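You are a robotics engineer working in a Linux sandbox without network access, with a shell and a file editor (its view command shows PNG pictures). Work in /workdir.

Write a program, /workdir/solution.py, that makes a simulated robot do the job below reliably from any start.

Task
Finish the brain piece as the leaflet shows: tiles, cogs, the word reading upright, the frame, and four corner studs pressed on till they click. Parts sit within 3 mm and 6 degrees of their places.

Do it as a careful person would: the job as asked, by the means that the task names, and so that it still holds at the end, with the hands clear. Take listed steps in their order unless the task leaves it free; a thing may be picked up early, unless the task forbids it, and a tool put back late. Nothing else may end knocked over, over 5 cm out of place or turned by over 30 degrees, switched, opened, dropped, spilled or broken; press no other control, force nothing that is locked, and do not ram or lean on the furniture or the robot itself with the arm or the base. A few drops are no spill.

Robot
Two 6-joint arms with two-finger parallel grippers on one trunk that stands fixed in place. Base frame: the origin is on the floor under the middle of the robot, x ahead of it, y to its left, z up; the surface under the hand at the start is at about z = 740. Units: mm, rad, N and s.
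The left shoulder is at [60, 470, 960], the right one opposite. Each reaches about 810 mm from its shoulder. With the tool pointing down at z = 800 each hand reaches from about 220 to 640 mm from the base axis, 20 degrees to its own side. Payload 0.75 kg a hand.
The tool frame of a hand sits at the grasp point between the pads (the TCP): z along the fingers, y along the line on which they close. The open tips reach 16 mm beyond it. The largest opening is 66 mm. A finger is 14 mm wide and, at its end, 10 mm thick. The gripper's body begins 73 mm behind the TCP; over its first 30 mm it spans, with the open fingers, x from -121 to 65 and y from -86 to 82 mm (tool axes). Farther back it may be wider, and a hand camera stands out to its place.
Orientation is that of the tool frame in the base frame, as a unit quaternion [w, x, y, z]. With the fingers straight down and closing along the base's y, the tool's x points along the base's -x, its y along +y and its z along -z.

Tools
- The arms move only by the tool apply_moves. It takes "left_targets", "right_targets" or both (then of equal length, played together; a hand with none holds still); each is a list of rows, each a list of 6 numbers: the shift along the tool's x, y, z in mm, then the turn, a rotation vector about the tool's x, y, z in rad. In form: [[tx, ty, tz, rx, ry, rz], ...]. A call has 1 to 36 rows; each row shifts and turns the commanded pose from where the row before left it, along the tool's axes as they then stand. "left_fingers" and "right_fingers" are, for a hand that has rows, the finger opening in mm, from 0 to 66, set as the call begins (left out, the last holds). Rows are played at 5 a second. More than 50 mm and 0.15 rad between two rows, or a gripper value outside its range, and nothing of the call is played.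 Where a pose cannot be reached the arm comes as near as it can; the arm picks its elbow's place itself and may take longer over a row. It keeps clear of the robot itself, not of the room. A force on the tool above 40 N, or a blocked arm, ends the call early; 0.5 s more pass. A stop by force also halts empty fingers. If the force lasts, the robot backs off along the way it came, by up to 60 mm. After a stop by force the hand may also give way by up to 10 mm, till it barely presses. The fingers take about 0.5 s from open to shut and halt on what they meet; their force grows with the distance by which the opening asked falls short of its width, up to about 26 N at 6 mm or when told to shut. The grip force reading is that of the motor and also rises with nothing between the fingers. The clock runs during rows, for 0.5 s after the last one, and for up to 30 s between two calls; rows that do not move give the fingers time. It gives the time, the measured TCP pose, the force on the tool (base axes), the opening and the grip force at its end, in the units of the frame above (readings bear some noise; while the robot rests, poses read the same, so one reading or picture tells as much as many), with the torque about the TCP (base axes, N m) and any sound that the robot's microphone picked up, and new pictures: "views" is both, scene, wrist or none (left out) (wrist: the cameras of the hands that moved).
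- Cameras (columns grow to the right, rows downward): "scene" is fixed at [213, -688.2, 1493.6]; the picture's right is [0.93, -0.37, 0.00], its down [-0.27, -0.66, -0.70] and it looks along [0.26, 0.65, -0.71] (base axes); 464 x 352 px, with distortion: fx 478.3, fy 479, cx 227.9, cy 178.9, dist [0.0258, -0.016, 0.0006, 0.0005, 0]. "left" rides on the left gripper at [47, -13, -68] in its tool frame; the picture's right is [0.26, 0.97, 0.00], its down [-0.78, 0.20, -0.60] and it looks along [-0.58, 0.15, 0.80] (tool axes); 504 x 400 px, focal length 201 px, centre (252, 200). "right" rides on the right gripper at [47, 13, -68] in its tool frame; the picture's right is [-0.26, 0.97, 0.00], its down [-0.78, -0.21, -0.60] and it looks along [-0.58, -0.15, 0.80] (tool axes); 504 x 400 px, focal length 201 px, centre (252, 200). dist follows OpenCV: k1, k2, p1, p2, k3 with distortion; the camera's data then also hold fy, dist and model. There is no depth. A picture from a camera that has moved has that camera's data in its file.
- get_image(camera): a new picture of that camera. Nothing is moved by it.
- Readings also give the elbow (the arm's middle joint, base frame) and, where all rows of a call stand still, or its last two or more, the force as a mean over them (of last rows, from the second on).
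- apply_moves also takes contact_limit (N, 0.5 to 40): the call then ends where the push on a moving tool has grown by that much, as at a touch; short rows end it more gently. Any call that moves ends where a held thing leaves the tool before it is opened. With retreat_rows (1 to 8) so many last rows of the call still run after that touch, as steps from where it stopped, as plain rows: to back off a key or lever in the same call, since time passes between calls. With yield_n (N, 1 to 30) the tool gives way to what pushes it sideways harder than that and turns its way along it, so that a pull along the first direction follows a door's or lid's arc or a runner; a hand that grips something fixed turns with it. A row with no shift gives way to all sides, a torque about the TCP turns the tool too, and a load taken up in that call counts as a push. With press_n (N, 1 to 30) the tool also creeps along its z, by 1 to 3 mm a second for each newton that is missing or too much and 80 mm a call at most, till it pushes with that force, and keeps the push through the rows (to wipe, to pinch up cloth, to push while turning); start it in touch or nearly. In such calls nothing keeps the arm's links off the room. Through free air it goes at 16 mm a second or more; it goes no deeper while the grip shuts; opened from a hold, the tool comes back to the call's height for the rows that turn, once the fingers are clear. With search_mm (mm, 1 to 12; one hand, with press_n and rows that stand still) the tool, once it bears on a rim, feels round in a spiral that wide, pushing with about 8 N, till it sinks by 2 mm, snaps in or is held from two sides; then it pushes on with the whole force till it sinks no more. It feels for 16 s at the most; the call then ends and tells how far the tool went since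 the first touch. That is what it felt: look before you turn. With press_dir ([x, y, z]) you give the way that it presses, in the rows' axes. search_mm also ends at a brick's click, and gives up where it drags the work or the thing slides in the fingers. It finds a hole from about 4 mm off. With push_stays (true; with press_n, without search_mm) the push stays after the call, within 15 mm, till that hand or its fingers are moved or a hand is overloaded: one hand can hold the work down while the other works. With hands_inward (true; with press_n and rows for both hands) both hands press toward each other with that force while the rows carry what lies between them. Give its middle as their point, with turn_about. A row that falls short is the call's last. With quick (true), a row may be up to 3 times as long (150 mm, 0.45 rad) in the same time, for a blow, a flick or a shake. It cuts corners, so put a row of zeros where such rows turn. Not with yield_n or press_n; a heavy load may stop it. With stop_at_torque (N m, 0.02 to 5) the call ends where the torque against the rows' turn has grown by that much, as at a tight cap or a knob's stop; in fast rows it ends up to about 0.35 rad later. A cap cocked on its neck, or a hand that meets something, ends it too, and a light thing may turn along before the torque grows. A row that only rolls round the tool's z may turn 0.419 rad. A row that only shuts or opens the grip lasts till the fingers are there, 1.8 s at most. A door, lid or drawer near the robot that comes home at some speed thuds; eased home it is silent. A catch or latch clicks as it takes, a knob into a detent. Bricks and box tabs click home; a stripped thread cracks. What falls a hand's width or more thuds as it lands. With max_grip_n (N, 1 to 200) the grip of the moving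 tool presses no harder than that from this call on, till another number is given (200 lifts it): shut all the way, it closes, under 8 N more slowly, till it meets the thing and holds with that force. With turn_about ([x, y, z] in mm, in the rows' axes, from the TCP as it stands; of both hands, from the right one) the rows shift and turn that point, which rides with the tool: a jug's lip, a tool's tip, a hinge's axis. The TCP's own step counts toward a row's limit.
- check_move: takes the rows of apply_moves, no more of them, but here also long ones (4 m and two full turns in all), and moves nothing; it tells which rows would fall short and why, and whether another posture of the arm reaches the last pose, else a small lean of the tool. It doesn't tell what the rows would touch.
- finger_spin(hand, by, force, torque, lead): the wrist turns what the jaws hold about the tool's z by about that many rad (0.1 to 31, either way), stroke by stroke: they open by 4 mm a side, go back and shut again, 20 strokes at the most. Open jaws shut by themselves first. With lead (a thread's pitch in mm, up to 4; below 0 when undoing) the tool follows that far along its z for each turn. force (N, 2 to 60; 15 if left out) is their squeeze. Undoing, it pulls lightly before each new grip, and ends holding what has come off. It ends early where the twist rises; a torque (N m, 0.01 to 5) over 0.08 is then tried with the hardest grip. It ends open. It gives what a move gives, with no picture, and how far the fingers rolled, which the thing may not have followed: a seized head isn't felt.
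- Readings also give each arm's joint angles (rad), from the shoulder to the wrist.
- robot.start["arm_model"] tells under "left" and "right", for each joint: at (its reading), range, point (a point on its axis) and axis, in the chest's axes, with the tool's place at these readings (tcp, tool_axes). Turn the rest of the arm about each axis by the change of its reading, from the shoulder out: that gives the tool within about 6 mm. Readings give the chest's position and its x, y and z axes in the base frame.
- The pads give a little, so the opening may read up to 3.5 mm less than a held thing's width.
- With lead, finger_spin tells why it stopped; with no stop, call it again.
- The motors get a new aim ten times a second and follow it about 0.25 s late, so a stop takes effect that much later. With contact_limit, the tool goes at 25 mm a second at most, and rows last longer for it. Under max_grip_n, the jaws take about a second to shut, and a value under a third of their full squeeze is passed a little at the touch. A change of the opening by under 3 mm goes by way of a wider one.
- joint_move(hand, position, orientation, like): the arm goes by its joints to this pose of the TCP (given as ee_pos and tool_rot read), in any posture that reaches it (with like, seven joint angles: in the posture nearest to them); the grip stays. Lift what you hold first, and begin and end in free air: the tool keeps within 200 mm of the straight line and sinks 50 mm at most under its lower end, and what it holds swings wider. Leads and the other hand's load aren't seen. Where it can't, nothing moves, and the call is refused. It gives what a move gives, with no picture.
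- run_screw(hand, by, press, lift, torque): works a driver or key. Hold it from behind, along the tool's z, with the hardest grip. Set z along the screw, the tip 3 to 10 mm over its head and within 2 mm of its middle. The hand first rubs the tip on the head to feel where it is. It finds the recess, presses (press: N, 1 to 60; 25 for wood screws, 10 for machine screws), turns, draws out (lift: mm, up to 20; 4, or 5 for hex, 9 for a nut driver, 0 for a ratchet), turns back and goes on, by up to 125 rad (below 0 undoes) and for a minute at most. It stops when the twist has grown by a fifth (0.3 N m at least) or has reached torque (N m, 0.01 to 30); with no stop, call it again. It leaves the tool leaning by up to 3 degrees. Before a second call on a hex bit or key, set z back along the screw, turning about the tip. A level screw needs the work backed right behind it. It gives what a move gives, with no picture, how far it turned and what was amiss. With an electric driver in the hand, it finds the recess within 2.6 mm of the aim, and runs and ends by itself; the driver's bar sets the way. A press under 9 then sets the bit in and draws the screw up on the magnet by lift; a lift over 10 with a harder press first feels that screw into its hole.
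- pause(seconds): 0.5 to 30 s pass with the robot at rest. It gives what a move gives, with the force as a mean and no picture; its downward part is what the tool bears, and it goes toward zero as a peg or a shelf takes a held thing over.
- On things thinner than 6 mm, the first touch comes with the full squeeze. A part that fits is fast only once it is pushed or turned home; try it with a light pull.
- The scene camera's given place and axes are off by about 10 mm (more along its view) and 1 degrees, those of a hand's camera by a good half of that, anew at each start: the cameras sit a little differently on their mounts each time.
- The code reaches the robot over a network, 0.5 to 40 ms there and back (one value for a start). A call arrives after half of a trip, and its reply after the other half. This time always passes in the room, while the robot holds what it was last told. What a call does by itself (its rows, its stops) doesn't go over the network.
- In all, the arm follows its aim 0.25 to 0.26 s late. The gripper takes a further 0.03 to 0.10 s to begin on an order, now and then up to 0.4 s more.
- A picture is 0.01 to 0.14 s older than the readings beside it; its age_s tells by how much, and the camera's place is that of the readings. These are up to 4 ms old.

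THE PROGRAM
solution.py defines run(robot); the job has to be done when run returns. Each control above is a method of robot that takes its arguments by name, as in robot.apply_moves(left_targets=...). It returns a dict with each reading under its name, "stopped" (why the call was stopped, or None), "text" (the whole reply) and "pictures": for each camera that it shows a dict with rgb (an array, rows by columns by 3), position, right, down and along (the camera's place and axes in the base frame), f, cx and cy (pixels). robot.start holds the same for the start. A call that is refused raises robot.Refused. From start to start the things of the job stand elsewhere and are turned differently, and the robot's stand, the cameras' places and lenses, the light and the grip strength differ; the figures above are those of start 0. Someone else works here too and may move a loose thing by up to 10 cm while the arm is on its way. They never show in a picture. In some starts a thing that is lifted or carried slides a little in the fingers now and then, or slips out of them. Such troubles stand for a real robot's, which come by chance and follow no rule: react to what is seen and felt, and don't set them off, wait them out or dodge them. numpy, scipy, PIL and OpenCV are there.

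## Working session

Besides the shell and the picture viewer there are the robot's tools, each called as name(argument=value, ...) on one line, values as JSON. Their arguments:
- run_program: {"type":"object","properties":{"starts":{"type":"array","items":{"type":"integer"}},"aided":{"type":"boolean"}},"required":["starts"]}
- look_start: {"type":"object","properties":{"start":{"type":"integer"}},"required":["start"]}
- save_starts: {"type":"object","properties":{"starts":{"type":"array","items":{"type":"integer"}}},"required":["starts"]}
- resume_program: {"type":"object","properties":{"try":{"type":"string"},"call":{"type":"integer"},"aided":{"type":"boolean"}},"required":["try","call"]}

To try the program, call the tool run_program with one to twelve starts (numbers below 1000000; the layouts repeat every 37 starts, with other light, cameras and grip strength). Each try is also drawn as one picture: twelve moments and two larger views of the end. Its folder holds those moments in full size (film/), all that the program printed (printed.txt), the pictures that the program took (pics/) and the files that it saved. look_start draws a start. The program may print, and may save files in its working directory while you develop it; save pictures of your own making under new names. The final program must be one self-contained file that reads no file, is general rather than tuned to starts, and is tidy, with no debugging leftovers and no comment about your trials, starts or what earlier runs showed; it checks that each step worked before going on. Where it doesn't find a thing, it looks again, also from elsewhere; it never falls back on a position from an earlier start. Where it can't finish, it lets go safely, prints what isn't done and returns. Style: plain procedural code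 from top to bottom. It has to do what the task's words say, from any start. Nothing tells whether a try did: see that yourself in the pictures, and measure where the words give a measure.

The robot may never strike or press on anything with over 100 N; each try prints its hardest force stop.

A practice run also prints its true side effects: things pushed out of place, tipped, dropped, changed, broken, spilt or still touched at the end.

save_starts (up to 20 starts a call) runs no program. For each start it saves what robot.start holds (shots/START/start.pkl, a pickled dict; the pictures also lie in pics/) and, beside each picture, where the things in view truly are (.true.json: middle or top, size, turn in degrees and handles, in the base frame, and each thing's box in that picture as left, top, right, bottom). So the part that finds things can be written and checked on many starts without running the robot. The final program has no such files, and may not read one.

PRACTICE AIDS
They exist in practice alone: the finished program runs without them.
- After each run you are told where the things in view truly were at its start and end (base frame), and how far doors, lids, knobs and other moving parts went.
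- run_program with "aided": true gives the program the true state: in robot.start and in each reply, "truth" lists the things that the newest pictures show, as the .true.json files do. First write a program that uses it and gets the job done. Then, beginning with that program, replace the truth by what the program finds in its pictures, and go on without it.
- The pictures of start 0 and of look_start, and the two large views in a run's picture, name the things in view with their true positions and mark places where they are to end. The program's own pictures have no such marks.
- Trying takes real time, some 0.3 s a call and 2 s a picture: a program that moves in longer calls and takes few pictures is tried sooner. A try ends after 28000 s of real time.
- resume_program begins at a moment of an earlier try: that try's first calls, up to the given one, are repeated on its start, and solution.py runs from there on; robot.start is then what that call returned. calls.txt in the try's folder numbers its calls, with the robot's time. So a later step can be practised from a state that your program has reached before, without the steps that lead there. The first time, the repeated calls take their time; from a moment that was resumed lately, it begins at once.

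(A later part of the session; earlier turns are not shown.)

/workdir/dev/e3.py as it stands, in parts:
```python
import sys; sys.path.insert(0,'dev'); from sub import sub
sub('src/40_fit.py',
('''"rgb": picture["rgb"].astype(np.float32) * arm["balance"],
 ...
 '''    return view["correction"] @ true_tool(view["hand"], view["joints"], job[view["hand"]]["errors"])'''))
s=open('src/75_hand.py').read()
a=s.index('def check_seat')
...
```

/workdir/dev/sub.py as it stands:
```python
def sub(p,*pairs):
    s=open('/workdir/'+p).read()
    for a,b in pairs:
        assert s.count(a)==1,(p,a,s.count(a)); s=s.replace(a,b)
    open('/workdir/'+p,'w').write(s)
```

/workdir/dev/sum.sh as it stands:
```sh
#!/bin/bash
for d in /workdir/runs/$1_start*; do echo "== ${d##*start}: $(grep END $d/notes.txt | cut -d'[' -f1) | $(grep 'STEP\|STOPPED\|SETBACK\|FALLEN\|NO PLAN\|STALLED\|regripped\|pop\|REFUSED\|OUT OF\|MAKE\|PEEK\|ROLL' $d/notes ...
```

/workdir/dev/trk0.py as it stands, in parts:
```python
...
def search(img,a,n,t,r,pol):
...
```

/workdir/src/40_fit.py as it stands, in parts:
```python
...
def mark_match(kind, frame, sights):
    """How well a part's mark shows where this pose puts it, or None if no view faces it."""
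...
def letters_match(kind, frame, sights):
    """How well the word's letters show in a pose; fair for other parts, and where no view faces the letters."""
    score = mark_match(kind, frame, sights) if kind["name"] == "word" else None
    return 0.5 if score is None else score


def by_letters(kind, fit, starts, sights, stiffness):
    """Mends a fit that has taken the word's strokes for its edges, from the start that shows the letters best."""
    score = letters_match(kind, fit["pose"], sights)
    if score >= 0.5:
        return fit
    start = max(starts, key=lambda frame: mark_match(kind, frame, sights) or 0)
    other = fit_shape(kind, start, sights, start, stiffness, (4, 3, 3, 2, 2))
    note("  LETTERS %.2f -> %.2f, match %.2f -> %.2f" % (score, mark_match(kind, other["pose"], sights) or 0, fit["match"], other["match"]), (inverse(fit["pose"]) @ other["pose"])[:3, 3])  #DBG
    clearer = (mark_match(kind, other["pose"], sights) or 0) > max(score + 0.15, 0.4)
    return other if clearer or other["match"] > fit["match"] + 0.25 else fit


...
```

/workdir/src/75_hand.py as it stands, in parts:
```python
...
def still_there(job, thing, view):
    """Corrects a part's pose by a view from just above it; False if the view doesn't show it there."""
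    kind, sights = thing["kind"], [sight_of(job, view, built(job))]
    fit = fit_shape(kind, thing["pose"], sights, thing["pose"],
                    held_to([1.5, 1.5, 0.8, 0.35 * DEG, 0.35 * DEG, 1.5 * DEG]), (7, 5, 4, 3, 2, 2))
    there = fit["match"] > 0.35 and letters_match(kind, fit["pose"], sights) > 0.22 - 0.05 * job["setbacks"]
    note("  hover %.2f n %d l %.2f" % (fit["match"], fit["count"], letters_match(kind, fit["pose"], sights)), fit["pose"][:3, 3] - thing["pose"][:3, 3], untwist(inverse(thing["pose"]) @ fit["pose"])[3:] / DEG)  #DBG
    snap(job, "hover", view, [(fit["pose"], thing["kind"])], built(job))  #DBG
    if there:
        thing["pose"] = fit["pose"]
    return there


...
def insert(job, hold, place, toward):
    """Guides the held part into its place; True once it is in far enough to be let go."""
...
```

View /workdir/dev/a.png

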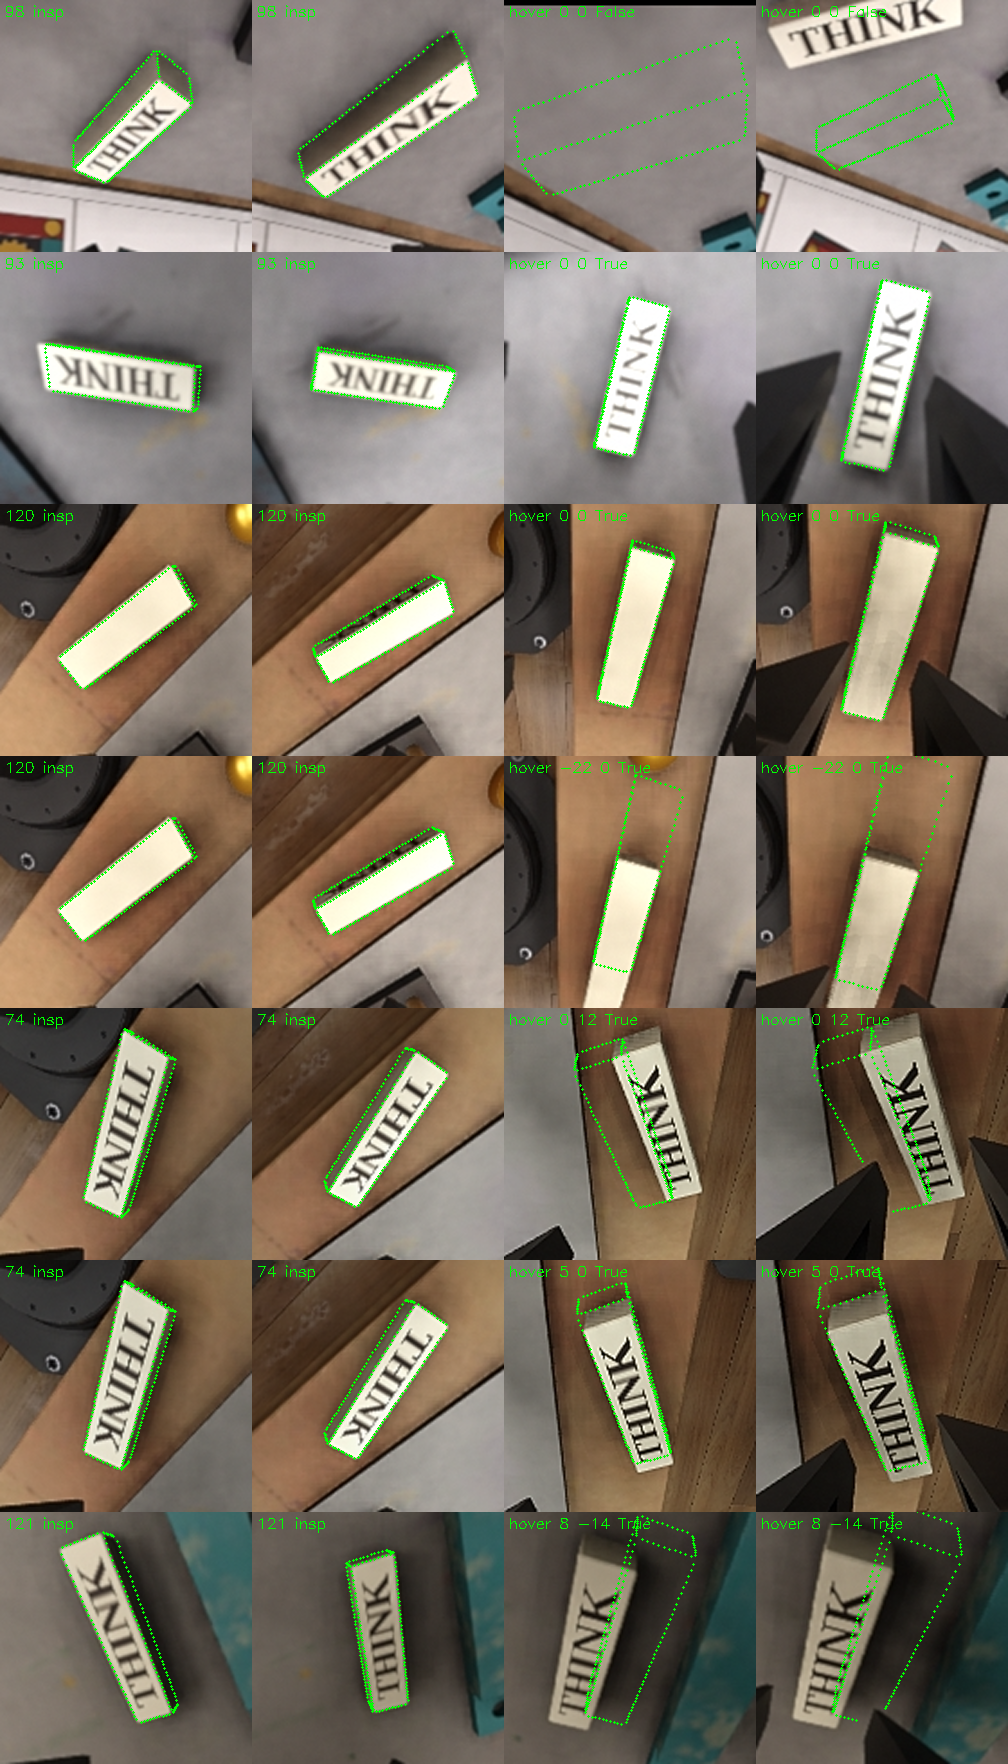

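```bash
cd /workdir && cat > dev/hv.py <<'E'
import glob,re,numpy as np,sys
R={}
for f in sorted(glob.glob('runs/%s_start*/notes.txt'%sys.argv[1])):
    name=None; L=open(f).read().split('\n')
    for i,l in enumerate(L):
        m=re.search(r'inspect (.*?) (True|False)',l)
        if m: name=m.group(1)
        m=re.search(r'hover (\d\.\d+) n (\d+)',l)
        if m: R.setdefault(name,[]).append((float(m.group(1)),f[5:-10],l.split('|')[0],int(m.group(2))))
for k,v in R.items():
    a=np.array([x[0] for x in v]); print(k,len(a),np.percentile(a,[2,5,10,50]).round(2)); print('   ',[x for x in sorted(v) if 0.2<x[0]<0.62])
E
python3 dev/hv.py '02[678]'
```

```text
red tile 91 [0.47 0.72 0.76 0.86]
    [(0.58, '026_start57', '31', 70)]
teal tile 94 [0.58 0.64 0.74 0.87]
    [(0.58, '028_start119', '99', 61), (0.58, '028_start120', '98', 62), (0.6, '027_start97', '103', 70)]
small cog 72 [0.7  0.73 0.79 0.88]
    []
large cog 72 [0.75 0.76 0.79 0.85]
    []
word 104 [0.53 0.6  0.71 0.84]
    [(0.53, '028_start124', '290', 126), (0.56, '028_start124', '289', 174), (0.57, '028_start124', '409', 121), (0.59, '028_start124', '410', 116)]
teal bar 208 [0.63 0.69 0.73 0.8 ]
    [(0.37, '028_start113', '231', 185)]
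red bar 173 [0.58 0.73 0.8  0.88]
    [(0.29, '027_start92', '355', 197), (0.57, '027_start98', '450', 191), (0.59, '026_start55', '361', 197)]
stud 321 [0.46 0.53 0.58 0.75]
    [(0.34, '028_start114', '565', 38), (0.38, '028_start114', '569', 30), (0.4, '028_start114', '564', 38), (0.42, '028_start114', '568', 38), (0.46, '026_start51', '467', 36), (0.46, '027_start96', '446', 38), (0.47, '027_start98', '540', 38), (0.51, '027_start93', '465', 36), (0.51, '028_start117', '534', 36), (0.52, '027_start93', '518', 38), (0.52, '027_start98', '560', 38), (0.52, '027_start98', '660', 38), (0.52, '028_start123', '407', 36), (0.53, '027_start101', '549', 36), (0.53, '027_start97', '453', 36), (0.54, '027_start101', '583', 38), (0.54, '027_start79', '479', 36), (0.54, '027_start93', '464', 34), (0.54, '027_start96', '515', 38), (0.54, '028_start123', '440', 38), (0.54, '028_start93', '443', 38), (0.55, '026_start53', '523', 36), (0.55, '026_start56', '411', 36), (0.55, '027_start101', '514', 38), (0.55, '027_start98', '559', 36), (0.55, '028_start117', '628', 36), (0.57, '027_start93', '519', 40), (0.57, '027_start96', '537', 36), (0.57, '028_start123', '408', 36), (0.58, '026_start58', '489', 36), (0.58, '027_start101', '584', 40), (0.58, '027_start98', '659', 36), (0.6, '026_start52', '233', 33), (0.6, '026_start53', '522', 36), (0.6, '027_start101', '477', 38), (0.6, '027_start92', '573', 36), (0.6, '027_start92', '618', 36), (0.61, '026_start42', '488', 38), (0.61, '026_start52', '232', 31), (0.61, '027_start101', '515', 40)]
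```

```bash
cd /workdir && python3 - <<'E'
import sys; sys.path.insert(0,'dev')
from sub import sub
sub('src/40_fit.py',('''    start = max(starts, key=lambda frame: mark_match(kind, frame, sights) or 0)
''','''    open_sights = [(view, camera, [], margin) for view, camera, _, margin in sights]
    start = max(starts, key=lambda frame: mark_match(kind, frame, open_sights) or 0)
'''))
sub('src/75_hand.py',('''    there = fit["match"] > 0.35 and letters_match(kind, fit["pose"], sights) > 0.22 - 0.05 * job["setbacks"]
''','''    slack = 0.21 if kind["name"] == "stud" else 0.07 * min(job["setbacks"], 3)
    there = fit["match"] > 0.56 - slack and letters_match(kind, fit["pose"], sights) > 0.4 - slack
'''),('''False if the view doesn't show it there."""
    kind, sights =''','''False if the view doesn't show it there.

    A stud's outline is faint, and setbacks make this less choosy.
    """
    kind, sights ='''))
E
dev/build.sh; python3 dev/wl.py 2>&1 | grep -v "^0" | paste - - | cut -c1-120 | head -22; (python3 dev/wr.py 0 > /tmp/a0 2>&1 & python3 dev/wr.py 1 > /tmp/a1 2>&1; wait); cat /tmp/a0 /tmp/a1
```

```text
        LETTERS 0.35 -> 0.35, match 0.89 -> 0.90 [ 0.06 -0.   -0.03]	      taken False 0.2s
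        LETTERS 0.36 -> 0.35, match 0.82 -> 0.82 [ 0.22 -0.01 -0.12]	      taken False 0.2s
        LETTERS 0.01 -> 0.22, match 0.72 -> 0.34 [ -0.55  -0.12 -11.29]	      taken False 0.2s
        LETTERS 0.15 -> 0.00, match 0.46 -> 0.87 [0.18 1.43 4.43]	      taken True 0.2s
        LETTERS 0.46 -> 0.45, match 0.85 -> 0.85 [-0.02 -0.04 -0.08]	      taken False 0.3s
        LETTERS 0.26 -> 0.60, match 0.68 -> 0.79 [-0.57  1.68  1.3 ]	      taken True 0.2s
        LETTERS 0.41 -> 0.61, match 0.71 -> 0.85 [-0.36  0.71  0.72]	      taken True 0.2s
        LETTERS 0.42 -> 0.39, match 0.76 -> 0.77 [-0.09  0.01 -0.12]	      taken False 0.2s
        LETTERS 0.49 -> 0.47, match 0.79 -> 0.88 [-0.33  0.07 -0.38]	      taken False 0.2s
        LETTERS 0.38 -> 0.71, match 0.76 -> 0.87 [-0.47  1.6   0.46]	      taken True 0.2s
        LETTERS 0.30 -> 0.59, match 0.86 -> 0.81 [-0.39  1.29  0.38]	      taken True 0.2s
        LETTERS 0.03 -> 0.66, match 0.75 -> 0.91 [-0.86  4.7   2.92]	      taken True 0.2s
        LETTERS 0.18 -> 0.54, match 0.83 -> 0.92 [-0.21  4.07  2.37]	      taken True 0.2s
        LETTERS 0.16 -> 0.62, match 0.70 -> 0.87 [-0.73 -0.83  8.49]	      taken True 0.2s
        LETTERS 0.09 -> 0.65, match 0.68 -> 0.92 [-0.17 -0.41  9.81]	      taken True 0.2s
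        LETTERS 0.10 -> 0.64, match 0.68 -> 0.91 [-0.06 -0.4  10.02]	      taken True 0.2s
        LETTERS 0.11 -> 0.64, match 0.65 -> 0.91 [-0.12 -0.46  9.9 ]	      taken True 0.2s
        LETTERS 0.09 -> 0.65, match 0.78 -> 0.92 [-0.07 -0.34 10.08]	      taken True 0.2s
        LETTERS 0.19 -> 0.58, match 0.79 -> 0.82 [-0.45  1.83  0.74]	      taken True 0.2s
        LETTERS 0.40 -> 0.67, match 0.77 -> 0.92 [-0.36  1.14  0.48]	      taken True 0.2s
      taken False 0.0s	        LETTERS 0.41 -> 0.43, match 0.90 -> 0.81 [0.96 0.17 0.76]
      taken False 0.2s	        LETTERS 0.17 -> 0.18, match 0.54 -> 0.56 [-1.4  -0.07  1.36]
start101 ['(0,0) True 0.0 0 0s', '(31,-2) True 1.2 0 2s', '(-39,11) True 2.2 8 3s'] 0.3 - - - - - 0.2 - - -
start74 ['(0,0) True 0.0 0 0s', '(-36,0) True 0.0 0 1s', '(18,2) True 0.0 0 1s'] 0.1 - - - - - - - - -
start79 ['(0,0) True 0.0 0 0s', '(-37,-2) True 0.0 0 1s', '(29,-17) True 0.0 0 1s'] 0.1 - - - - - - - - -
start90 ['(0,0) True 0.0 0 0s', '(33,-1) True 0.0 0 1s', '(29,1) True 0.0 0 1s'] 0.2 - - - - - - - - -
start93 ['(0,0) True 0.0 0 0s', '(-24,-2) True 4.1 15 1s', '(-30,6) True 2.8 10 1s'] 0.0 - - - - - 0.0 - - -
start97 ['(0,0) True 0.0 0 0s', '(-31,0) True 0.0 0 1s', '(-9,18) True 0.0 0 1s'] 0.2 - - - - - - - - -
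start113 ['(0,0) True 0.0 0 0s', '(-38,1) True 0.1 0 2s', '(15,-4) True 0.0 0 2s'] 0.1 - - - - - 0.0 - - -
start115 ['(0,0) True 0.3 0 0s', '(21,1) True 0.3 0 1s', '(2,-7) True 0.1 0 0s'] 0.1 - - - - - - - - -
start118 ['(0,0) True 0.0 0 0s', '(28,2) True 0.0 0 1s', '(-11,3) True 0.0 0 0s'] 0.7 0.6 - - - - - - - -
start120 ['(0,0) True 0.1 0 1s', '(24,0) False 22.2 180 3s', '(-13,-4) True 0.4 1 2s'] 0.1 0.0 - - - - 0.1 0.1 - -
start123 ['(0,0) True 0.0 0 1s', '(-36,0) True 0.2 0 3s', '(-33,12) True 0.2 0 3s'] 0.0 - - - - - - - - -
start92 ['(0,0) True 0.0 0 1s', '(-34,-1) True 0.0 0 2s', '(30,-16) True 0.1 0 2s'] 0.2 - - - - - - - - -
start108 ['(0,0) True 0.0 0 0s', '(28,-1) True 0.0 0 1s', '(36,-7) True 0.0 0 1s'] 0.0 - - - - - 0.0 - - -
start75 ['(0,0) True 0.0 0 0s', '(26,1) True 0.0 0 1s', '(-7,2) True 0.0 0 0s'] 0.0 - - - - - - - - -
start85 ['(0,0) True 0.1 0 0s', '(19,0) True 0.0 0 1s', '(-14,10) True 0.0 0 2s'] 0.0 - - - - - - - - -
start92 ['(0,0) True 0.0 0 0s', '(24,-0) True 0.0 0 2s', '(-29,-3) True 0.0 0 2s'] 0.2 - - - - - 0.0 - - -
start96 ['(0,0) True 0.0 0 0s', '(22,1) True 0.0 0 1s', '(-18,-1) True 0.0 0 2s'] 0.0 - - - - - - - - -
start98 ['(0,0) True 0.0 0 0s', '(-38,2) True 0.0 0 2s', '(18,1) True 0.0 0 2s'] - - - - - - - - - -
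start114 ['(0,0) True 0.0 0 0s', '(24,2) True 0.0 0 1s', '(1,-14) True 0.0 0 0s'] 0.2 - - - - - 0.0 - - -
start117 ['(0,0) True 0.0 0 0s', '(-30,1) True 0.0 0 2s', '(9,15) True 0.0 0 1s'] 0.1 - - - - - 0.1 - - -
start119 ['(0,0) True 0.0 0 0s', '(19,-0) True 0.0 0 1s', '(-35,5) True 0.0 0 2s'] 0.1 - - - - - 0.0 - - -
start121 ['(0,0) True 0.0 0 1s', '(35,0) True 0.0 0 1s', '(-19,12) True 0.0 0 2s'] 0.1 - - - - - - - - -
start124 ['(0,0) True 0.1 0 1s', '(28,1) True 0.1 0 3s', '(-28,12) True 0.1 0 2s'] - - - - - 29.3 - - - -
start93 ['(0,0) True 3.4 10 1s', '(32,1) True 2.6 8 2s', '(-25,11) True 2.2 10 2s'] 0.2 - - - - - 0.2 0.1 - -
```

run_program(starts=[124,114,125,126,127,128,129,130,131,132,133,134], aided=true)

```text
start 124: the program ran to its end; ended at 882 s after 592 calls; force stops 0; side effects: none; picture: runs/029_start124/film.png
truly, at the start (base frame, mm): mounted brain panel middle [452.0, -50.0, 764.0], turned -90.0 degrees; teal flower tile middle [333.0, 150.0, 754.0], turned 3.0 degrees; red flower tile middle [603.0, -45.0, 754.0], turned -42.0 degrees; large cog middle [518.0, 147.0, 750.0], turned -37.0 degrees; small cog middle [593.0, -119.0, 750.0], turned 4.0 degrees; word block middle [313.0, -137.0, 747.0], turned 103.0 degrees; teal frame bar middle [423.0, 241.0, 755.0], turned -4.0 degrees; red frame bar middle [436.0, -345.0, 755.0], turned 179.0 degrees; teal frame bar middle [512.0, 369.0, 753.0], turned 47.0 degrees; red frame bar middle [692.0, -325.0, 753.0], turned -12.0 degrees; corner stud middle [584.0, 117.0, 754.0], turned -162.0 degrees; corner stud middle [631.0, 92.0, 754.0], turned 88.0 degrees; corner stud middle [370.0, -283.0, 754.0], turned 85.0 degrees; corner stud middle [527.0, -203.0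, 754.0], turned -72.0 degrees; gray project board middle [492.0, -50.0, 743.0], turned -90.0 degrees
truly, at the end (base frame, mm): mounted brain panel middle [458.0, -47.0, 764.0], turned -89.0 degrees; teal flower tile middle [501.0, -84.0, 761.0], turned -89.0 degrees; red flower tile middle [435.0, -88.0, 761.0], turned -89.0 degrees; large cog middle [410.0, -1.0, 765.0], turned -41.0 degrees; small cog middle [453.0, 8.0, 765.0], turned 31.0 degrees; word block middle [401.0, -69.0, 758.0], turned -89.0 degrees; teal frame bar middle [456.0, 41.0, 765.0], turned -179.0 degrees; red frame bar middle [369.0, -48.0, 765.0], turned -89.0 degrees; teal frame bar middle [458.0, -136.0, 765.0], turned -179.0 degrees; red frame bar middle [546.0, -46.0, 765.0], turned 91.0 degrees; corner stud middle [369.0, 40.0, 782.0], turned 170.0 degrees; corner stud middle [545.0, 42.0, 782.0], turned 70.0 degrees; corner stud middle [371.0, -136.0, 782.0], turned 103.0 degrees; corner stud middle [547.0, -134.0, 782.0], turned -71.0 degrees; gray project board middle [492.0, -49.0, 743.0], turned -90.0 degrees

start 114: the program ran to its end; ended at 1106 s after 714 calls; force stops 0; side effects: none; picture: runs/029_start114/film.png
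truly, at the start (base frame, mm): mounted brain panel middle [462.0, -8.0, 764.0], turned 164.0 degrees; teal flower tile middle [474.0, 437.0, 754.0], turned 146.0 degrees; red flower tile middle [549.0, -205.0, 754.0], turned 6.0 degrees; large cog middle [363.0, 227.0, 750.0], turned 142.0 degrees; small cog middle [392.0, -171.0, 750.0], turned 123.0 degrees; word block middle [721.0, -243.0, 747.0], turned 132.0 degrees; teal frame bar middle [535.0, 305.0, 755.0], turned -174.0 degrees; red frame bar middle [419.0, -254.0, 755.0], turned -10.0 degrees; teal frame bar middle [477.0, 376.0, 755.0], turned -169.0 degrees; red frame bar middle [615.0, -195.0, 755.0], turned -90.0 degrees; corner stud middle [626.0, 224.0, 754.0], turned 75.0 degrees; corner stud middle [541.0, 483.0, 749.0], turned -165.0 degrees; corner stud middle [298.0, 69.0, 748.0], turned 45.0 degrees; corner stud middle [622.0, -57.0, 754.0], turned 127.0 degrees; gray project board middle [492.0, 50.0, 743.0], turned -90.0 degrees; brain piece leaflet middle [762.0, 50.0, 873.0], turned -90.0 degrees
truly, at the end (base frame, mm): mounted brain panel middle [464.0, -8.0, 764.0], turned 165.0 degrees; teal flower tile middle [417.0, -40.0, 761.0], turned 165.0 degrees; red flower tile middle [431.0, 25.0, 761.0], turned 75.0 degrees; large cog middle [522.0, 25.0, 765.0], turned 113.0 degrees; small cog middle [518.0, -18.0, 765.0], turned 124.0 degrees; word block middle [458.0, 53.0, 758.0], turned 165.0 degrees; teal frame bar middle [549.0, -31.0, 765.0], turned 75.0 degrees; red frame bar middle [441.0, -93.0, 765.0], turned -15.0 degrees; teal frame bar middle [379.0, 15.0, 765.0], turned 75.0 degrees; red frame bar middle [487.0, 77.0, 765.0], turned -15.0 degrees; corner stud middle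 [402.0, 100.0, 782.0], turned 76.0 degrees; corner stud middle [356.0, -70.0, 782.0], turned 86.0 degrees; corner stud middle [526.0, -116.0, 782.0], turned 30.0 degrees; corner stud middle [572.0, 54.0, 782.0], turned 161.0 degrees; gray project board middle [492.0, 50.0, 743.0], turned -90.0 degrees; brain piece leaflet middle [762.0, 50.0, 873.0], turned -90.0 degrees
The right arm was stopped: stopped in row 2 (right hand): the held thing left the tool; the commanded pose is now the measured one

start 125: the program ran to its end; ended at 783 s after 529 calls; force stops 0; side effects: none; picture: runs/029_start125/film.png
truly, at the start (base frame, mm): mounted brain panel middle [452.0, 100.0, 764.0], turned -90.0 degrees; teal flower tile middle [319.0, 356.0, 748.0], turned -11.0 degrees; red flower tile middle [506.0, -136.0, 754.0], turned 179.0 degrees; large cog middle [561.0, 271.0, 750.0], turned 78.0 degrees; small cog middle [321.0, -175.0, 748.0], turned -43.0 degrees; word block middle [611.0, 145.0, 753.0], turned 175.0 degrees; teal frame bar middle [472.0, 395.0, 755.0], turned 0.0 degrees; red frame bar middle [557.0, -145.0, 755.0], turned -90.0 degrees; teal frame bar middle [505.0, 461.0, 755.0], turned -4.0 degrees; red frame bar middle [615.0, -145.0, 755.0], turned -90.0 degrees; corner stud middle [312.0, 212.0, 748.0], turned -80.0 degrees; corner stud middle [581.0, 76.0, 754.0], turned 111.0 degrees; corner stud middle [431.0, -187.0, 754.0], turned 27.0 degrees; corner stud middle [381.0, -80.0, 754.0], turned 43.0 degrees; gray project board middle [492.0, 100.0, 743.0], turned -90.0 degrees; brain piece leaflet middle [762.0, 100.0, 873.0], turned -90.0 degrees
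truly, at the end (base frame, mm): mounted brain panel middle [455.0, 99.0, 764.0], turned -90.0 degrees; teal flower tile middle [497.0, 62.0, 761.0], turned 0.0 degrees; red flower tile middle [431.0, 58.0, 761.0], turned -90.0 degrees; large cog middle [407.0, 146.0, 765.0], turned 64.0 degrees; small cog middle [451.0, 155.0, 765.0], turned 70.0 degrees; word block middle [397.0, 78.0, 758.0], turned -90.0 degrees; teal frame bar middle [455.0, 187.0, 765.0], turned 180.0 degrees; red frame bar middle [366.0, 99.0, 765.0], turned -90.0 degrees; teal frame bar middle [454.0, 11.0, 765.0], turned 0.0 degrees; red frame bar middle [543.0, 99.0, 765.0], turned -90.0 degrees; corner stud middle [367.0, 187.0, 782.0], turned -81.0 degrees; corner stud middle [543.0, 187.0, 782.0], turned 81.0 degrees; corner stud middle [543.0, 11.0, 782.0], turned 147.0 degrees; corner stud middle [367.0, 11.0, 782.0], turned 53.0 degrees; gray project board middle [492.0, 100.0, 743.0], turned -90.0 degrees

start 126: the program ran to its end; ended at 1164 s after 717 calls; force stops 1, the hardest at 40 N; side effects: none; picture: runs/029_start126/film.png
truly, at the start (base frame, mm): mounted brain panel middle [502.0, 0.0, 764.0], turned -90.0 degrees; teal flower tile middle [343.0, 2.0, 748.0], turned 100.0 degrees; red flower tile middle [548.0, -190.0, 754.0], turned -91.0 degrees; large cog middle [569.0, 216.0, 750.0], turned 171.0 degrees; small cog middle [377.0, -256.0, 749.0], turned 113.0 degrees; word block middle [722.0, -323.0, 751.0], turned 26.0 degrees; teal frame bar middle [470.0, 288.0, 755.0], turned -172.0 degrees; red frame bar middle [607.0, -245.0, 755.0], turned -90.0 degrees; teal frame bar middle [524.0, 444.0, 752.0], turned 149.0 degrees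; red frame bar middle [665.0, -245.0, 755.0], turned -90.0 degrees; corner stud middle [644.0, 97.0, 754.0], turned 76.0 degrees; corner stud middle [628.0, -83.0, 754.0], turned -119.0 degrees; corner stud middle [440.0, -260.0, 754.0], turned -52.0 degrees; corner stud middle [383.0, -142.0, 754.0], turned 146.0 degrees; gray project board middle [542.0, 0.0, 743.0], turned -90.0 degrees
truly, at the end (base frame, mm): mounted brain panel middle [510.0, -8.0, 764.0], turned -91.0 degrees; teal flower tile middle [553.0, -46.0, 761.0], turned -1.0 degrees; red flower tile middle [486.0, -47.0, 761.0], turned -1.0 degrees; large cog middle [464.0, 40.0, 765.0], turned 166.0 degrees; small cog middle [507.0, 47.0, 765.0], turned -13.0 degrees; word block middle [452.0, -28.0, 758.0], turned -91.0 degrees; teal frame bar middle [511.0, 80.0, 765.0], turned -1.0 degrees; red frame bar middle [422.0, -7.0, 765.0], turned -91.0 degrees; teal frame bar middle [508.0, -96.0, 765.0], turned -1.0 degrees; red frame bar middle [598.0, -10.0, 765.0], turned 89.0 degrees; corner stud middle [423.0, 82.0, 782.0], turned 165.0 degrees; corner stud middle [421.0, -94.0, 782.0], turned 151.0 degrees; corner stud middle [597.0, -97.0, 782.0], turned -46.0 degrees; corner stud middle [599.0, 79.0, 782.0], turned 177.0 degrees; gray project board middle [543.0, 0.0, 743.0], turned -90.0 degrees
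The right arm was stopped: stopped in row 8 (right hand): the force on the tool passed its limit at 40 N (the readings are from after the stop); the commanded pose is now the measured one
The left arm was stopped: stopped in row 8 (left hand): the held thing left the tool; the commanded pose is now the measured one

start 127: the program ran to its end; ended at 1039 s after 690 calls; force stops 3, the hardest at 40 N; side effects: none; picture: runs/029_start127/film.png
truly, at the start (base frame, mm): mounted brain panel middle [414.0, 25.0, 764.0], turned -178.0 degrees; teal flower tile middle [602.0, 176.0, 754.0], turned -120.0 degrees; red flower tile middle [340.0, -192.0, 754.0], turned 21.0 degrees; large cog middle [538.0, 385.0, 744.0], turned 82.0 degrees; small cog middle [479.0, -376.0, 750.0], turned -148.0 degrees; word block middle [630.0, 18.0, 753.0], turned 71.0 degrees; teal frame bar middle [472.0, 245.0, 755.0], turned 0.0 degrees; red frame bar middle [557.0, -295.0, 755.0], turned -90.0 degrees; teal frame bar middle [472.0, 300.0, 755.0], turned 0.0 degrees; red frame bar middle [615.0, -295.0, 755.0], turned -90.0 degrees; corner stud middle [565.0, 78.0, 754.0], turned 19.0 degrees; corner stud middle [318.0, 223.0, 748.0], turned 124.0 degrees; corner stud middle [390.0, -323.0, 754.0], turned -179.0 degrees; corner stud middle [303.0, -129.0, 748.0], turned 109.0 degrees; gray project board middle [492.0, -50.0, 743.0], turned -90.0 degrees
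truly, at the end (base frame, mm): mounted brain panel middle [418.0, 37.0, 764.0], turned -178.0 degrees; teal flower tile middle [382.0, -6.0, 761.0], turned -178.0 degrees; red flower tile middle [377.0, 59.0, 761.0], turned 92.0 degrees; large cog middle [464.0, 85.0, 765.0], turned 57.0 degrees; small cog middle [472.0, 42.0, 765.0], turned -98.0 degrees; word block middle [395.0, 94.0, 758.0], turned -178.0 degrees; teal frame bar middle [506.0, 40.0, 765.0], turned 92.0 degrees; red frame bar middle [415.0, 126.0, 765.0], turned 2.0 degrees; teal frame bar middle [330.0, 35.0, 765.0], turned -88.0 degrees; red frame bar middle [421.0, -51.0, 765.0], turned -178.0 degrees; corner stud middle [503.0, 128.0, 782.0], turned -8.0 degrees; corner stud middle [327.0, 123.0, 782.0], turned 67.0 degrees; corner stud middle [332.0, -53.0, 782.0], turned -163.0 degrees; corner stud middle [508.0, -48.0, 782.0], turned 95.0 degrees; gray project board middle [492.0, -49.0, 743.0], turned -90.0 degrees
The left arm was stopped: stopped in row 1 (left hand): the force on the tool passed its limit at 40 N (the readings are from after the stop); the commanded pose is now the measured one
The left arm was stopped: stopped in row 13 (left hand): the force on the tool passed its limit at 40 N (the readings are from after the stop); the commanded pose is now the measured one
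The left arm was stopped: stopped in row 4 (left hand): the force on the tool passed its limit at 40 N (the readings are from after the stop); the commanded pose is now the measured one

start 128: the program ran to its end; ended at 783 s after 528 calls; force stops 0; side effects: none; picture: runs/029_start128/film.png
truly, at the start (base frame, mm): mounted brain panel middle [402.0, 0.0, 764.0], turned -90.0 degrees; teal flower tile middle [304.0, 390.0, 754.0], turned -179.0 degrees; red flower tile middle [393.0, -324.0, 754.0], turned 99.0 degrees; large cog middle [260.0, 285.0, 748.0], turned 153.0 degrees; small cog middle [250.0, 36.0, 744.0], turned 168.0 degrees; word block middle [291.0, -179.0, 753.0], turned 37.0 degrees; teal frame bar middle [553.0, 311.0, 755.0], turned -137.0 degrees; red frame bar middle [507.0, -245.0, 755.0], turned -90.0 degrees; teal frame bar middle [477.0, 454.0, 749.0], turned 0.0 degrees; red frame bar middle [565.0, -245.0, 755.0], turned -90.0 degrees; corner stud middle [380.0, 240.0, 754.0], turned -4.0 degrees; corner stud middle [699.0, -274.0, 748.0], turned -88.0 degrees; corner stud middle [345.0, -154.0, 754.0], turned 86.0 degrees; gray project board middle [442.0, 0.0, 743.0], turned -90.0 degrees
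truly, at the end (base frame, mm): mounted brain panel middle [408.0, 1.0, 764.0], turned -90.0 degrees; teal flower tile middle [451.0, -36.0, 761.0], turned -89.0 degrees; red flower tile middle [385.0, -40.0, 761.0], turned -180.0 degrees; large cog middle [360.0, 47.0, 765.0], turned 116.0 degrees; small cog middle [404.0, 55.0, 765.0], turned 150.0 degrees; word block middle [350.0, -22.0, 758.0], turned -90.0 degrees; teal frame bar middle [407.0, 89.0, 765.0], turned 0.0 degrees; red frame bar middle [319.0, 0.0, 765.0], turned -90.0 degrees; teal frame bar middle [408.0, -87.0, 765.0], turned -180.0 degrees; red frame bar middle [496.0, 2.0, 765.0], turned -89.0 degrees; corner stud middle [319.0, 88.0, 782.0], turned -19.0 degrees; corner stud middle [495.0, 89.0, 782.0], turned -30.0 degrees; corner stud middle [496.0, -87.0, 782.0], turned -73.0 degrees; corner stud middle [320.0, -88.0, 782.0], turned 100.0 degrees; gray project board middle [442.0, 0.0, 743.0], turned -90.0 degrees

start 129: the program ran to its end; ended at 929 s after 613 calls; force stops 0; side effects: none; picture: runs/029_start129/film.png
truly, at the start (base frame, mm): mounted brain panel middle [393.0, 25.0, 764.0], turned 179.0 degrees; teal flower tile middle [333.0, 154.0, 754.0], turned -32.0 degrees; red flower tile middle [296.0, -267.0, 748.0], turned -18.0 degrees; large cog middle [510.0, 349.0, 748.0], turned -81.0 degrees; small cog middle [325.0, -128.0, 750.0], turned -140.0 degrees; word block middle [577.0, -108.0, 753.0], turned 95.0 degrees; teal frame bar middle [497.0, 276.0, 755.0], turned 173.0 degrees; red frame bar middle [455.0, -382.0, 755.0], turned 8.0 degrees; teal frame bar middle [632.0, 151.0, 755.0], turned 87.0 degrees; red frame bar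 middle [610.0, -300.0, 755.0], turned -90.0 degrees; corner stud middle [564.0, 167.0, 754.0], turned -154.0 degrees; corner stud middle [608.0, -169.0, 754.0], turned 71.0 degrees; corner stud middle [362.0, -184.0, 754.0], turned -39.0 degrees; corner stud middle [407.0, -302.0, 754.0], turned -150.0 degrees; gray project board middle [488.0, -54.0, 743.0], turned -90.0 degrees
truly, at the end (base frame, mm): mounted brain panel middle [396.0, 22.0, 764.0], turned 179.0 degrees; teal flower tile middle [358.0, -20.0, 761.0], turned -91.0 degrees; red flower tile middle [356.0, 46.0, 761.0], turned -1.0 degrees; large cog middle [444.0, 68.0, 765.0], turned 153.0 degrees; small cog middle [452.0, 26.0, 765.0], turned 98.0 degrees; word block middle [376.0, 80.0, 758.0], turned 179.0 degrees; teal frame bar middle [308.0, 23.0, 765.0], turned 89.0 degrees; red frame bar middle [394.0, -66.0, 765.0], turned -1.0 degrees; teal frame bar middle [485.0, 21.0, 765.0], turned -91.0 degrees; red frame bar middle [398.0, 110.0, 765.0], turned -1.0 degrees; corner stud middle [486.0, 109.0, 782.0], turned -170.0 degrees; corner stud middle [483.0, -67.0, 782.0], turned 81.0 degrees; corner stud middle [310.0, 112.0, 782.0], turned 5.0 degrees; corner stud middle [307.0, -64.0, 782.0], turned -136.0 degrees; gray project board middle [488.0, -54.0, 743.0], turned -90.0 degrees
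The left arm was stopped: stopped in row 6 (left hand): the held thing left the tool; the commanded pose is now the measured one

start 130: the program ran to its end; ended at 797 s after 545 calls; force stops 0; side effects: none; picture: runs/029_start130/film.png
truly, at the start (base frame, mm): mounted brain panel middle [502.0, -50.0, 764.0], turned -90.0 degrees; teal flower tile middle [351.0, 144.0, 748.0], turned 58.0 degrees; red flower tile middle [454.0, -197.0, 754.0], turned 50.0 degrees; large cog middle [574.0, 129.0, 750.0], turned 83.0 degrees; small cog middle [380.0, -223.0, 750.0], turned 98.0 degrees; word block middle [470.0, 114.0, 753.0], turned -123.0 degrees; teal frame bar middle [522.0, 245.0, 755.0], turned 0.0 degrees; red frame bar middle [589.0, -373.0, 755.0], turned -97.0 degrees; teal frame bar middle [568.0, 301.0, 755.0], turned -171.0 degrees; red frame bar middle [726.0, -363.0, 754.0], turned -26.0 degrees; corner stud middle [681.0, 201.0, 754.0], turned 156.0 degrees; corner stud middle [385.0, 82.0, 754.0], turned -131.0 degrees; corner stud middle [367.0, -328.0, 748.0], turned -68.0 degrees; corner stud middle [488.0, -314.0, 754.0], turned 118.0 degrees; gray project board middle [542.0, -50.0, 743.0], turned -90.0 degrees
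truly, at the end (base frame, mm): mounted brain panel middle [508.0, -49.0, 764.0], turned -90.0 degrees; teal flower tile middle [551.0, -86.0, 761.0], turned 0.0 degrees; red flower tile middle [485.0, -90.0, 761.0], turned 0.0 degrees; large cog middle [461.0, -2.0, 765.0], turned 90.0 degrees; small cog middle [504.0, 6.0, 765.0], turned -49.0 degrees; word block middle [451.0, -70.0, 758.0], turned -90.0 degrees; teal frame bar middle [508.0, 40.0, 765.0], turned -180.0 degrees; red frame bar middle [420.0, -49.0, 765.0], turned -90.0 degrees; teal frame bar middle [508.0, -137.0, 765.0], turned 0.0 degrees; red frame bar middle [596.0, -48.0, 765.0], turned 90.0 degrees; corner stud middle [596.0, 39.0, 782.0], turned 146.0 degrees; corner stud middle [420.0, 39.0, 782.0], turned -130.0 degrees; corner stud middle [596.0, -137.0, 782.0], turned -37.0 degrees; corner stud middle [420.0, -137.0, 782.0], turned 149.0 degrees; gray project board middle [542.0, -50.0, 743.0], turned -90.0 degrees

start 131: the program ran to its end; ended at 1157 s after 752 calls; force stops 0; side effects: none; picture: runs/029_start131/film.png
truly, at the start (base frame, mm): mounted brain panel middle [402.0, 0.0, 764.0], turned -90.0 degrees; teal flower tile middle [496.0, 236.0, 754.0], turned -26.0 degrees; red flower tile middle [270.0, -99.0, 751.0], turned -121.0 degrees; large cog middle [266.0, 162.0, 748.0], turned 13.0 degrees; small cog middle [576.0, 32.0, 750.0], turned 41.0 degrees; word block middle [490.0, 168.0, 753.0], turned 5.0 degrees; teal frame bar middle [422.0, 295.0, 755.0], turned 0.0 degrees; red frame bar middle [471.0, -330.0, 755.0], turned -99.0 degrees; teal frame bar middle [499.0, 367.0, 755.0], turned -7.0 degrees; red frame bar middle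 [565.0, -245.0, 755.0], turned -90.0 degrees; corner stud middle [381.0, 166.0, 754.0], turned 0.0 degrees; corner stud middle [417.0, 241.0, 754.0], turned -36.0 degrees; corner stud middle [528.0, -26.0, 754.0], turned 81.0 degrees; corner stud middle [637.0, -285.0, 748.0], turned -44.0 degrees; gray project board middle [442.0, 0.0, 743.0], turned -90.0 degrees
truly, at the end (base frame, mm): mounted brain panel middle [416.0, 14.0, 764.0], turned -88.0 degrees; teal flower tile middle [460.0, -22.0, 761.0], turned -88.0 degrees; red flower tile middle [394.0, -27.0, 761.0], turned 2.0 degrees; large cog middle [367.0, 59.0, 765.0], turned -12.0 degrees; small cog middle [410.0, 69.0, 765.0], turned 32.0 degrees; word block middle [359.0, -10.0, 758.0], turned -88.0 degrees; teal frame bar middle [413.0, 102.0, 765.0], turned -178.0 degrees; red frame bar middle [504.0, 17.0, 765.0], turned -88.0 degrees; teal frame bar middle [418.0, -74.0, 765.0], turned -178.0 degrees; red frame bar middle [328.0, 11.0, 765.0], turned -88.0 degrees; corner stud middle [325.0, 99.0, 782.0], turned 2.0 degrees; corner stud middle [331.0, -76.0, 782.0], turned -69.0 degrees; corner stud middle [501.0, 105.0, 782.0], turned 69.0 degrees; corner stud middle [507.0, -71.0, 782.0], turned -12.0 degrees; gray project board middle [442.0, 1.0, 743.0], turned -90.0 degrees

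start 132: the program ran to its end; ended at 784 s after 528 calls; force stops 0; side effects: none; picture: runs/029_start132/film.png
truly, at the start (base frame, mm): mounted brain panel middle [452.0, 50.0, 764.0], turned -90.0 degrees; teal flower tile middle [310.0, 181.0, 748.0], turned -42.0 degrees; red flower tile middle [462.0, -107.0, 754.0], turned 169.0 degrees; large cog middle [311.0, 15.0, 748.0], turned 5.0 degrees; small cog middle [599.0, -91.0, 750.0], turned -9.0 degrees; word block middle [610.0, -6.0, 753.0], turned 152.0 degrees; teal frame bar middle [508.0, 266.0, 755.0], turned -60.0 degrees; red frame bar middle [557.0, -195.0, 755.0], turned -90.0 degrees; teal frame bar middle [395.0, 356.0, 755.0], turned 83.0 degrees; red frame bar middle [661.0, -271.0, 754.0], turned -129.0 degrees; corner stud middle [628.0, 239.0, 754.0], turned 52.0 degrees; corner stud middle [506.0, -259.0, 754.0], turned 151.0 degrees; corner stud middle [395.0, -211.0, 754.0], turned -83.0 degrees; gray project board middle [492.0, 50.0, 743.0], turned -90.0 degrees; brain piece leaflet middle [762.0, 50.0, 873.0], turned -90.0 degrees
truly, at the end (base frame, mm): mounted brain panel middle [453.0, 44.0, 764.0], turned -89.0 degrees; teal flower tile middle [496.0, 8.0, 761.0], turned 91.0 degrees; red flower tile middle [430.0, 4.0, 761.0], turned -179.0 degrees; large cog middle [406.0, 91.0, 765.0], turned -13.0 degrees; small cog middle [448.0, 99.0, 765.0], turned 30.0 degrees; word block middle [395.0, 22.0, 758.0], turned -88.0 degrees; teal frame bar middle [451.0, 133.0, 765.0], turned -179.0 degrees; red frame bar middle [364.0, 44.0, 765.0], turned -89.0 degrees; teal frame bar middle [454.0, -44.0, 765.0], turned -179.0 degrees; red frame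 bar middle [540.0, 45.0, 765.0], turned -89.0 degrees; corner stud middle [364.0, 131.0, 782.0], turned 54.0 degrees; corner stud middle [540.0, 134.0, 782.0], turned 166.0 degrees; corner stud middle [542.0, -42.0, 782.0], turned 168.0 degrees; corner stud middle [366.0, -45.0, 782.0], turned -22.0 degrees; gray project board middle [492.0, 50.0, 743.0], turned -90.0 degrees

start 133: the program ran to its end; ended at 806 s after 538 calls; force stops 0; side effects: none; picture: runs/029_start133/film.png
truly, at the start (base frame, mm): mounted brain panel middle [402.0, 47.0, 764.0], turned -179.0 degrees; teal flower tile middle [591.0, 168.0, 754.0], turned -42.0 degrees; red flower tile middle [375.0, -174.0, 754.0], turned 170.0 degrees; large cog middle [389.0, 410.0, 750.0], turned 158.0 degrees; small cog middle [701.0, -217.0, 744.0], turned -29.0 degrees; word block middle [434.0, 208.0, 753.0], turned -175.0 degrees; teal frame bar middle [508.0, 325.0, 755.0], turned -3.0 degrees; red frame bar middle [494.0, -288.0, 755.0], turned 99.0 degrees; teal frame bar middle [432.0, 260.0, 755.0], turned -175.0 degrees; red frame bar middle [588.0, -74.0, 755.0], turned 94.0 degrees; corner stud middle [538.0, 177.0, 754.0], turned 148.0 degrees; corner stud middle [508.0, 418.0, 754.0], turned -30.0 degrees; corner stud middle [328.0, -277.0, 754.0], turned 174.0 degrees; corner stud middle [567.0, 57.0, 754.0], turned 43.0 degrees; gray project board middle [471.0, 31.0, 743.0], turned -89.0 degrees
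truly, at the end (base frame, mm): mounted brain panel middle [405.0, 43.0, 764.0], turned -179.0 degrees; teal flower tile middle [368.0, -1.0, 761.0], turned -89.0 degrees; red flower tile middle [363.0, 65.0, 761.0], turned -179.0 degrees; large cog middle [451.0, 91.0, 765.0], turned 130.0 degrees; small cog middle [460.0, 48.0, 765.0], turned 22.0 degrees; word block middle [382.0, 100.0, 758.0], turned -178.0 degrees; teal frame bar middle [316.0, 41.0, 765.0], turned -89.0 degrees; red frame bar middle [406.0, -45.0, 765.0], turned 1.0 degrees; teal frame bar middle [493.0, 45.0, 765.0], turned -89.0 degrees; red frame bar middle [403.0, 131.0, 765.0], turned 1.0 degrees; corner stud middle [490.0, 133.0, 782.0], turned 135.0 degrees; corner stud middle [315.0, 129.0, 782.0], turned -86.0 degrees; corner stud middle [319.0, -47.0, 782.0], turned -169.0 degrees; corner stud middle [495.0, -43.0, 782.0], turned 44.0 degrees; gray project board middle [471.0, 31.0, 743.0], turned -89.0 degrees

start 134: the program ran to its end; ended at 797 s after 534 calls; force stops 0; side effects: none; picture: runs/029_start134/film.png
truly, at the start (base frame, mm): mounted brain panel middle [402.0, -100.0, 764.0], turned -90.0 degrees; teal flower tile middle [574.0, -45.0, 754.0], turned 171.0 degrees; red flower tile middle [384.0, -395.0, 754.0], turned 69.0 degrees; large cog middle [435.0, 104.0, 750.0], turned 160.0 degrees; small cog middle [451.0, -413.0, 750.0], turned -47.0 degrees; word block middle [536.0, 68.0, 753.0], turned -47.0 degrees; teal frame bar middle [358.0, 340.0, 749.0], turned -11.0 degrees; red frame bar middle [507.0, -345.0, 755.0], turned -90.0 degrees; teal frame bar middle [585.0, 174.0, 755.0], turned 14.0 degrees; red frame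 bar middle [634.0, -383.0, 753.0], turned -26.0 degrees; corner stud middle [312.0, 34.0, 754.0], turned 106.0 degrees; corner stud middle [450.0, 34.0, 754.0], turned -10.0 degrees; corner stud middle [342.0, -350.0, 754.0], turned -21.0 degrees; corner stud middle [371.0, -310.0, 754.0], turned -33.0 degrees; gray project board middle [442.0, -100.0, 743.0], turned -90.0 degrees; brain piece leaflet middle [712.0, -100.0, 873.0], turned -90.0 degrees
truly, at the end (base frame, mm): mounted brain panel middle [404.0, -105.0, 764.0], turned -91.0 degrees; teal flower tile middle [446.0, -143.0, 761.0], turned 180.0 degrees; red flower tile middle [380.0, -145.0, 761.0], turned 179.0 degrees; large cog middle [357.0, -57.0, 765.0], turned 165.0 degrees; small cog middle [400.0, -50.0, 765.0], turned -11.0 degrees; word block middle [346.0, -126.0, 758.0], turned -90.0 degrees; teal frame bar middle [402.0, -193.0, 765.0], turned 179.0 degrees; red frame bar middle [315.0, -104.0, 765.0], turned -91.0 degrees; teal frame bar middle [404.0, -17.0, 765.0], turned -1.0 degrees; red frame bar middle [492.0, -106.0, 765.0], turned 90.0 degrees; corner stud middle [316.0, -16.0, 782.0], turned 60.0 degrees; corner stud middle [492.0, -18.0, 782.0], turned -26.0 degrees; corner stud middle [491.0, -194.0, 782.0], turned 24.0 degrees; corner stud middle [315.0, -192.0, 782.0], turned 11.0 degrees; gray project board middle [442.0, -100.0, 743.0], turned -90.0 degrees; brain piece leaflet middle [712.0, -100.0, 873.0], turned -90.0 degrees
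truly, parts that move: door lever turns from 0 (shut) to 40 (open) degrees: -0 at the start, -0 to -0 on the way, -0 at the end
```

```bash
cd /workdir; python3 dev/endcheck.py 029; dev/sum.sh 029; grep -h LETTERS runs/029*/notes.txt | cut -c1-120; python3 dev/hv.py 029
```

```text
029_start114 13 {}
029_start124 13 {}
029_start125 13 {}
029_start126 13 {}
029_start127 13 {}
029_start128 13 {}
029_start129 13 {}
029_start130 13 {}
029_start131 13 {}
029_start132 13 {}
029_start133 13 {}
029_start134 13 {}
== 114: 714|1106|1415 END 13  | [2]97:S1; 99:S2; 132:OUT OF REACH True; 142:S3; [4]235:S1; 262:STALLED; [7]423:OUT OF REACH False; 423:FALLEN [305.46 192.4; 423:S1; [9]522:S1; 536:SLIP; 536:OUT OF REACH False; 536:FALLEN [636.22 -33.2; 536:S2; 578:STALLED; 580:regripped [ 0.96  1.; 
== 124: 592|882|1229 END 13  | 
== 125: 529|782|1090 END 13  | 
== 126: 717|1164|1464 END 13  | 31:S1; 33:S2; [1]97:STOP; [4]257:MAKE ROOM True; [6]337:SLIP; 337:FALLEN [478.99 356.5; 340:S1; [8]493:S1; 
== 127: 690|1039|1428 END 13  | [5]273:STOP; 276:STALLED; 285:STOP; 286:STOP; [8]401:S1; 403:S2; 507:S3; 
== 128: 528|783|1082 END 13  | 
== 129: 613|929|1246 END 13  | [6]296:OUT OF REACH False; 296:FALLEN [495.76 277.4; 296:S1; [7]379:SLIP; 379:OUT OF REACH False; 379:FALLEN [ 300.62 -192; 379:S1; 
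== 130: 545|797|1132 END 13  | 
== 131: 752|1157|1602 END 13  | 42:OUT OF REACH True; 50:S1; [7]416:S1; [8]541:STALLED; [10]590:NO PLAN; 590:S1; 610:NO PLAN; 610:S2; 
== 132: 528|784|1116 END 13  | 
== 133: 538|806|1126 END 13  | 
== 134: 534|797|1141 END 13  | 
249|438|586   LETTERS 0.47 -> 0.65, match 0.71 -> 0.86 [-0.34  0.97  0.25]
266|453|620   LETTERS 0.35 -> 0.63, match 0.81 -> 0.96 [ 0.2  -0.07  0.46]
171|294|403   LETTERS 0.30 -> 0.86, match 0.83 -> 0.83 [-0.04 -0.04  0.03]
215|394|560   LETTERS 0.39 -> 0.39, match 0.85 -> 0.86 [ 0.12  0.   -0.06]
197|328|474   LETTERS 0.09 -> 0.13, match 0.46 -> 0.41 [ 0.19 -0.42  8.8 ]
176|299|434   LETTERS 0.37 -> 0.86, match 0.78 -> 0.78 [-0.   -0.02 -0.  ]
180|302|420   LETTERS 0.01 -> 0.09, match 0.68 -> 0.78 [-0.19  0.13  0.74]
181|309|431   LETTERS 0.42 -> 0.11, match 0.85 -> 0.45 [ 5.99 -0.25 -2.08]
168|292|407   LETTERS 0.34 -> 0.87, match 0.83 -> 0.84 [ 0.01  0.01 -0.  ]
173|292|418   LETTERS 0.35 -> 0.87, match 0.85 -> 0.85 [ 0.   -0.01  0.  ]
red tile 27 [0.32 0.61 0.72 0.87]
    [(0.61, '029_start131', '31', 90)]
teal tile 24 [0.81 0.82 0.82 0.86]
    []
small cog 28 [0.39 0.68 0.69 0.89]
    []
large cog 24 [0.81 0.81 0.82 0.86]
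    []
word 32 [0.75 0.78 0.79 0.86]
    []
teal bar 68 [0.71 0.72 0.75 0.81]
    []
red bar 71 [0.7  0.72 0.74 0.87]
    []
stud 106 [0.61 0.61 0.65 0.76]
    [(0.6, '029_start130', '412', 38), (0.61, '029_start125', '401', 38), (0.61, '029_start129', '483', 38), (0.61, '029_start132', '401', 36), (0.61, '029_start132', '432', 36), (0.61, '029_start134', '409', 36)]
```

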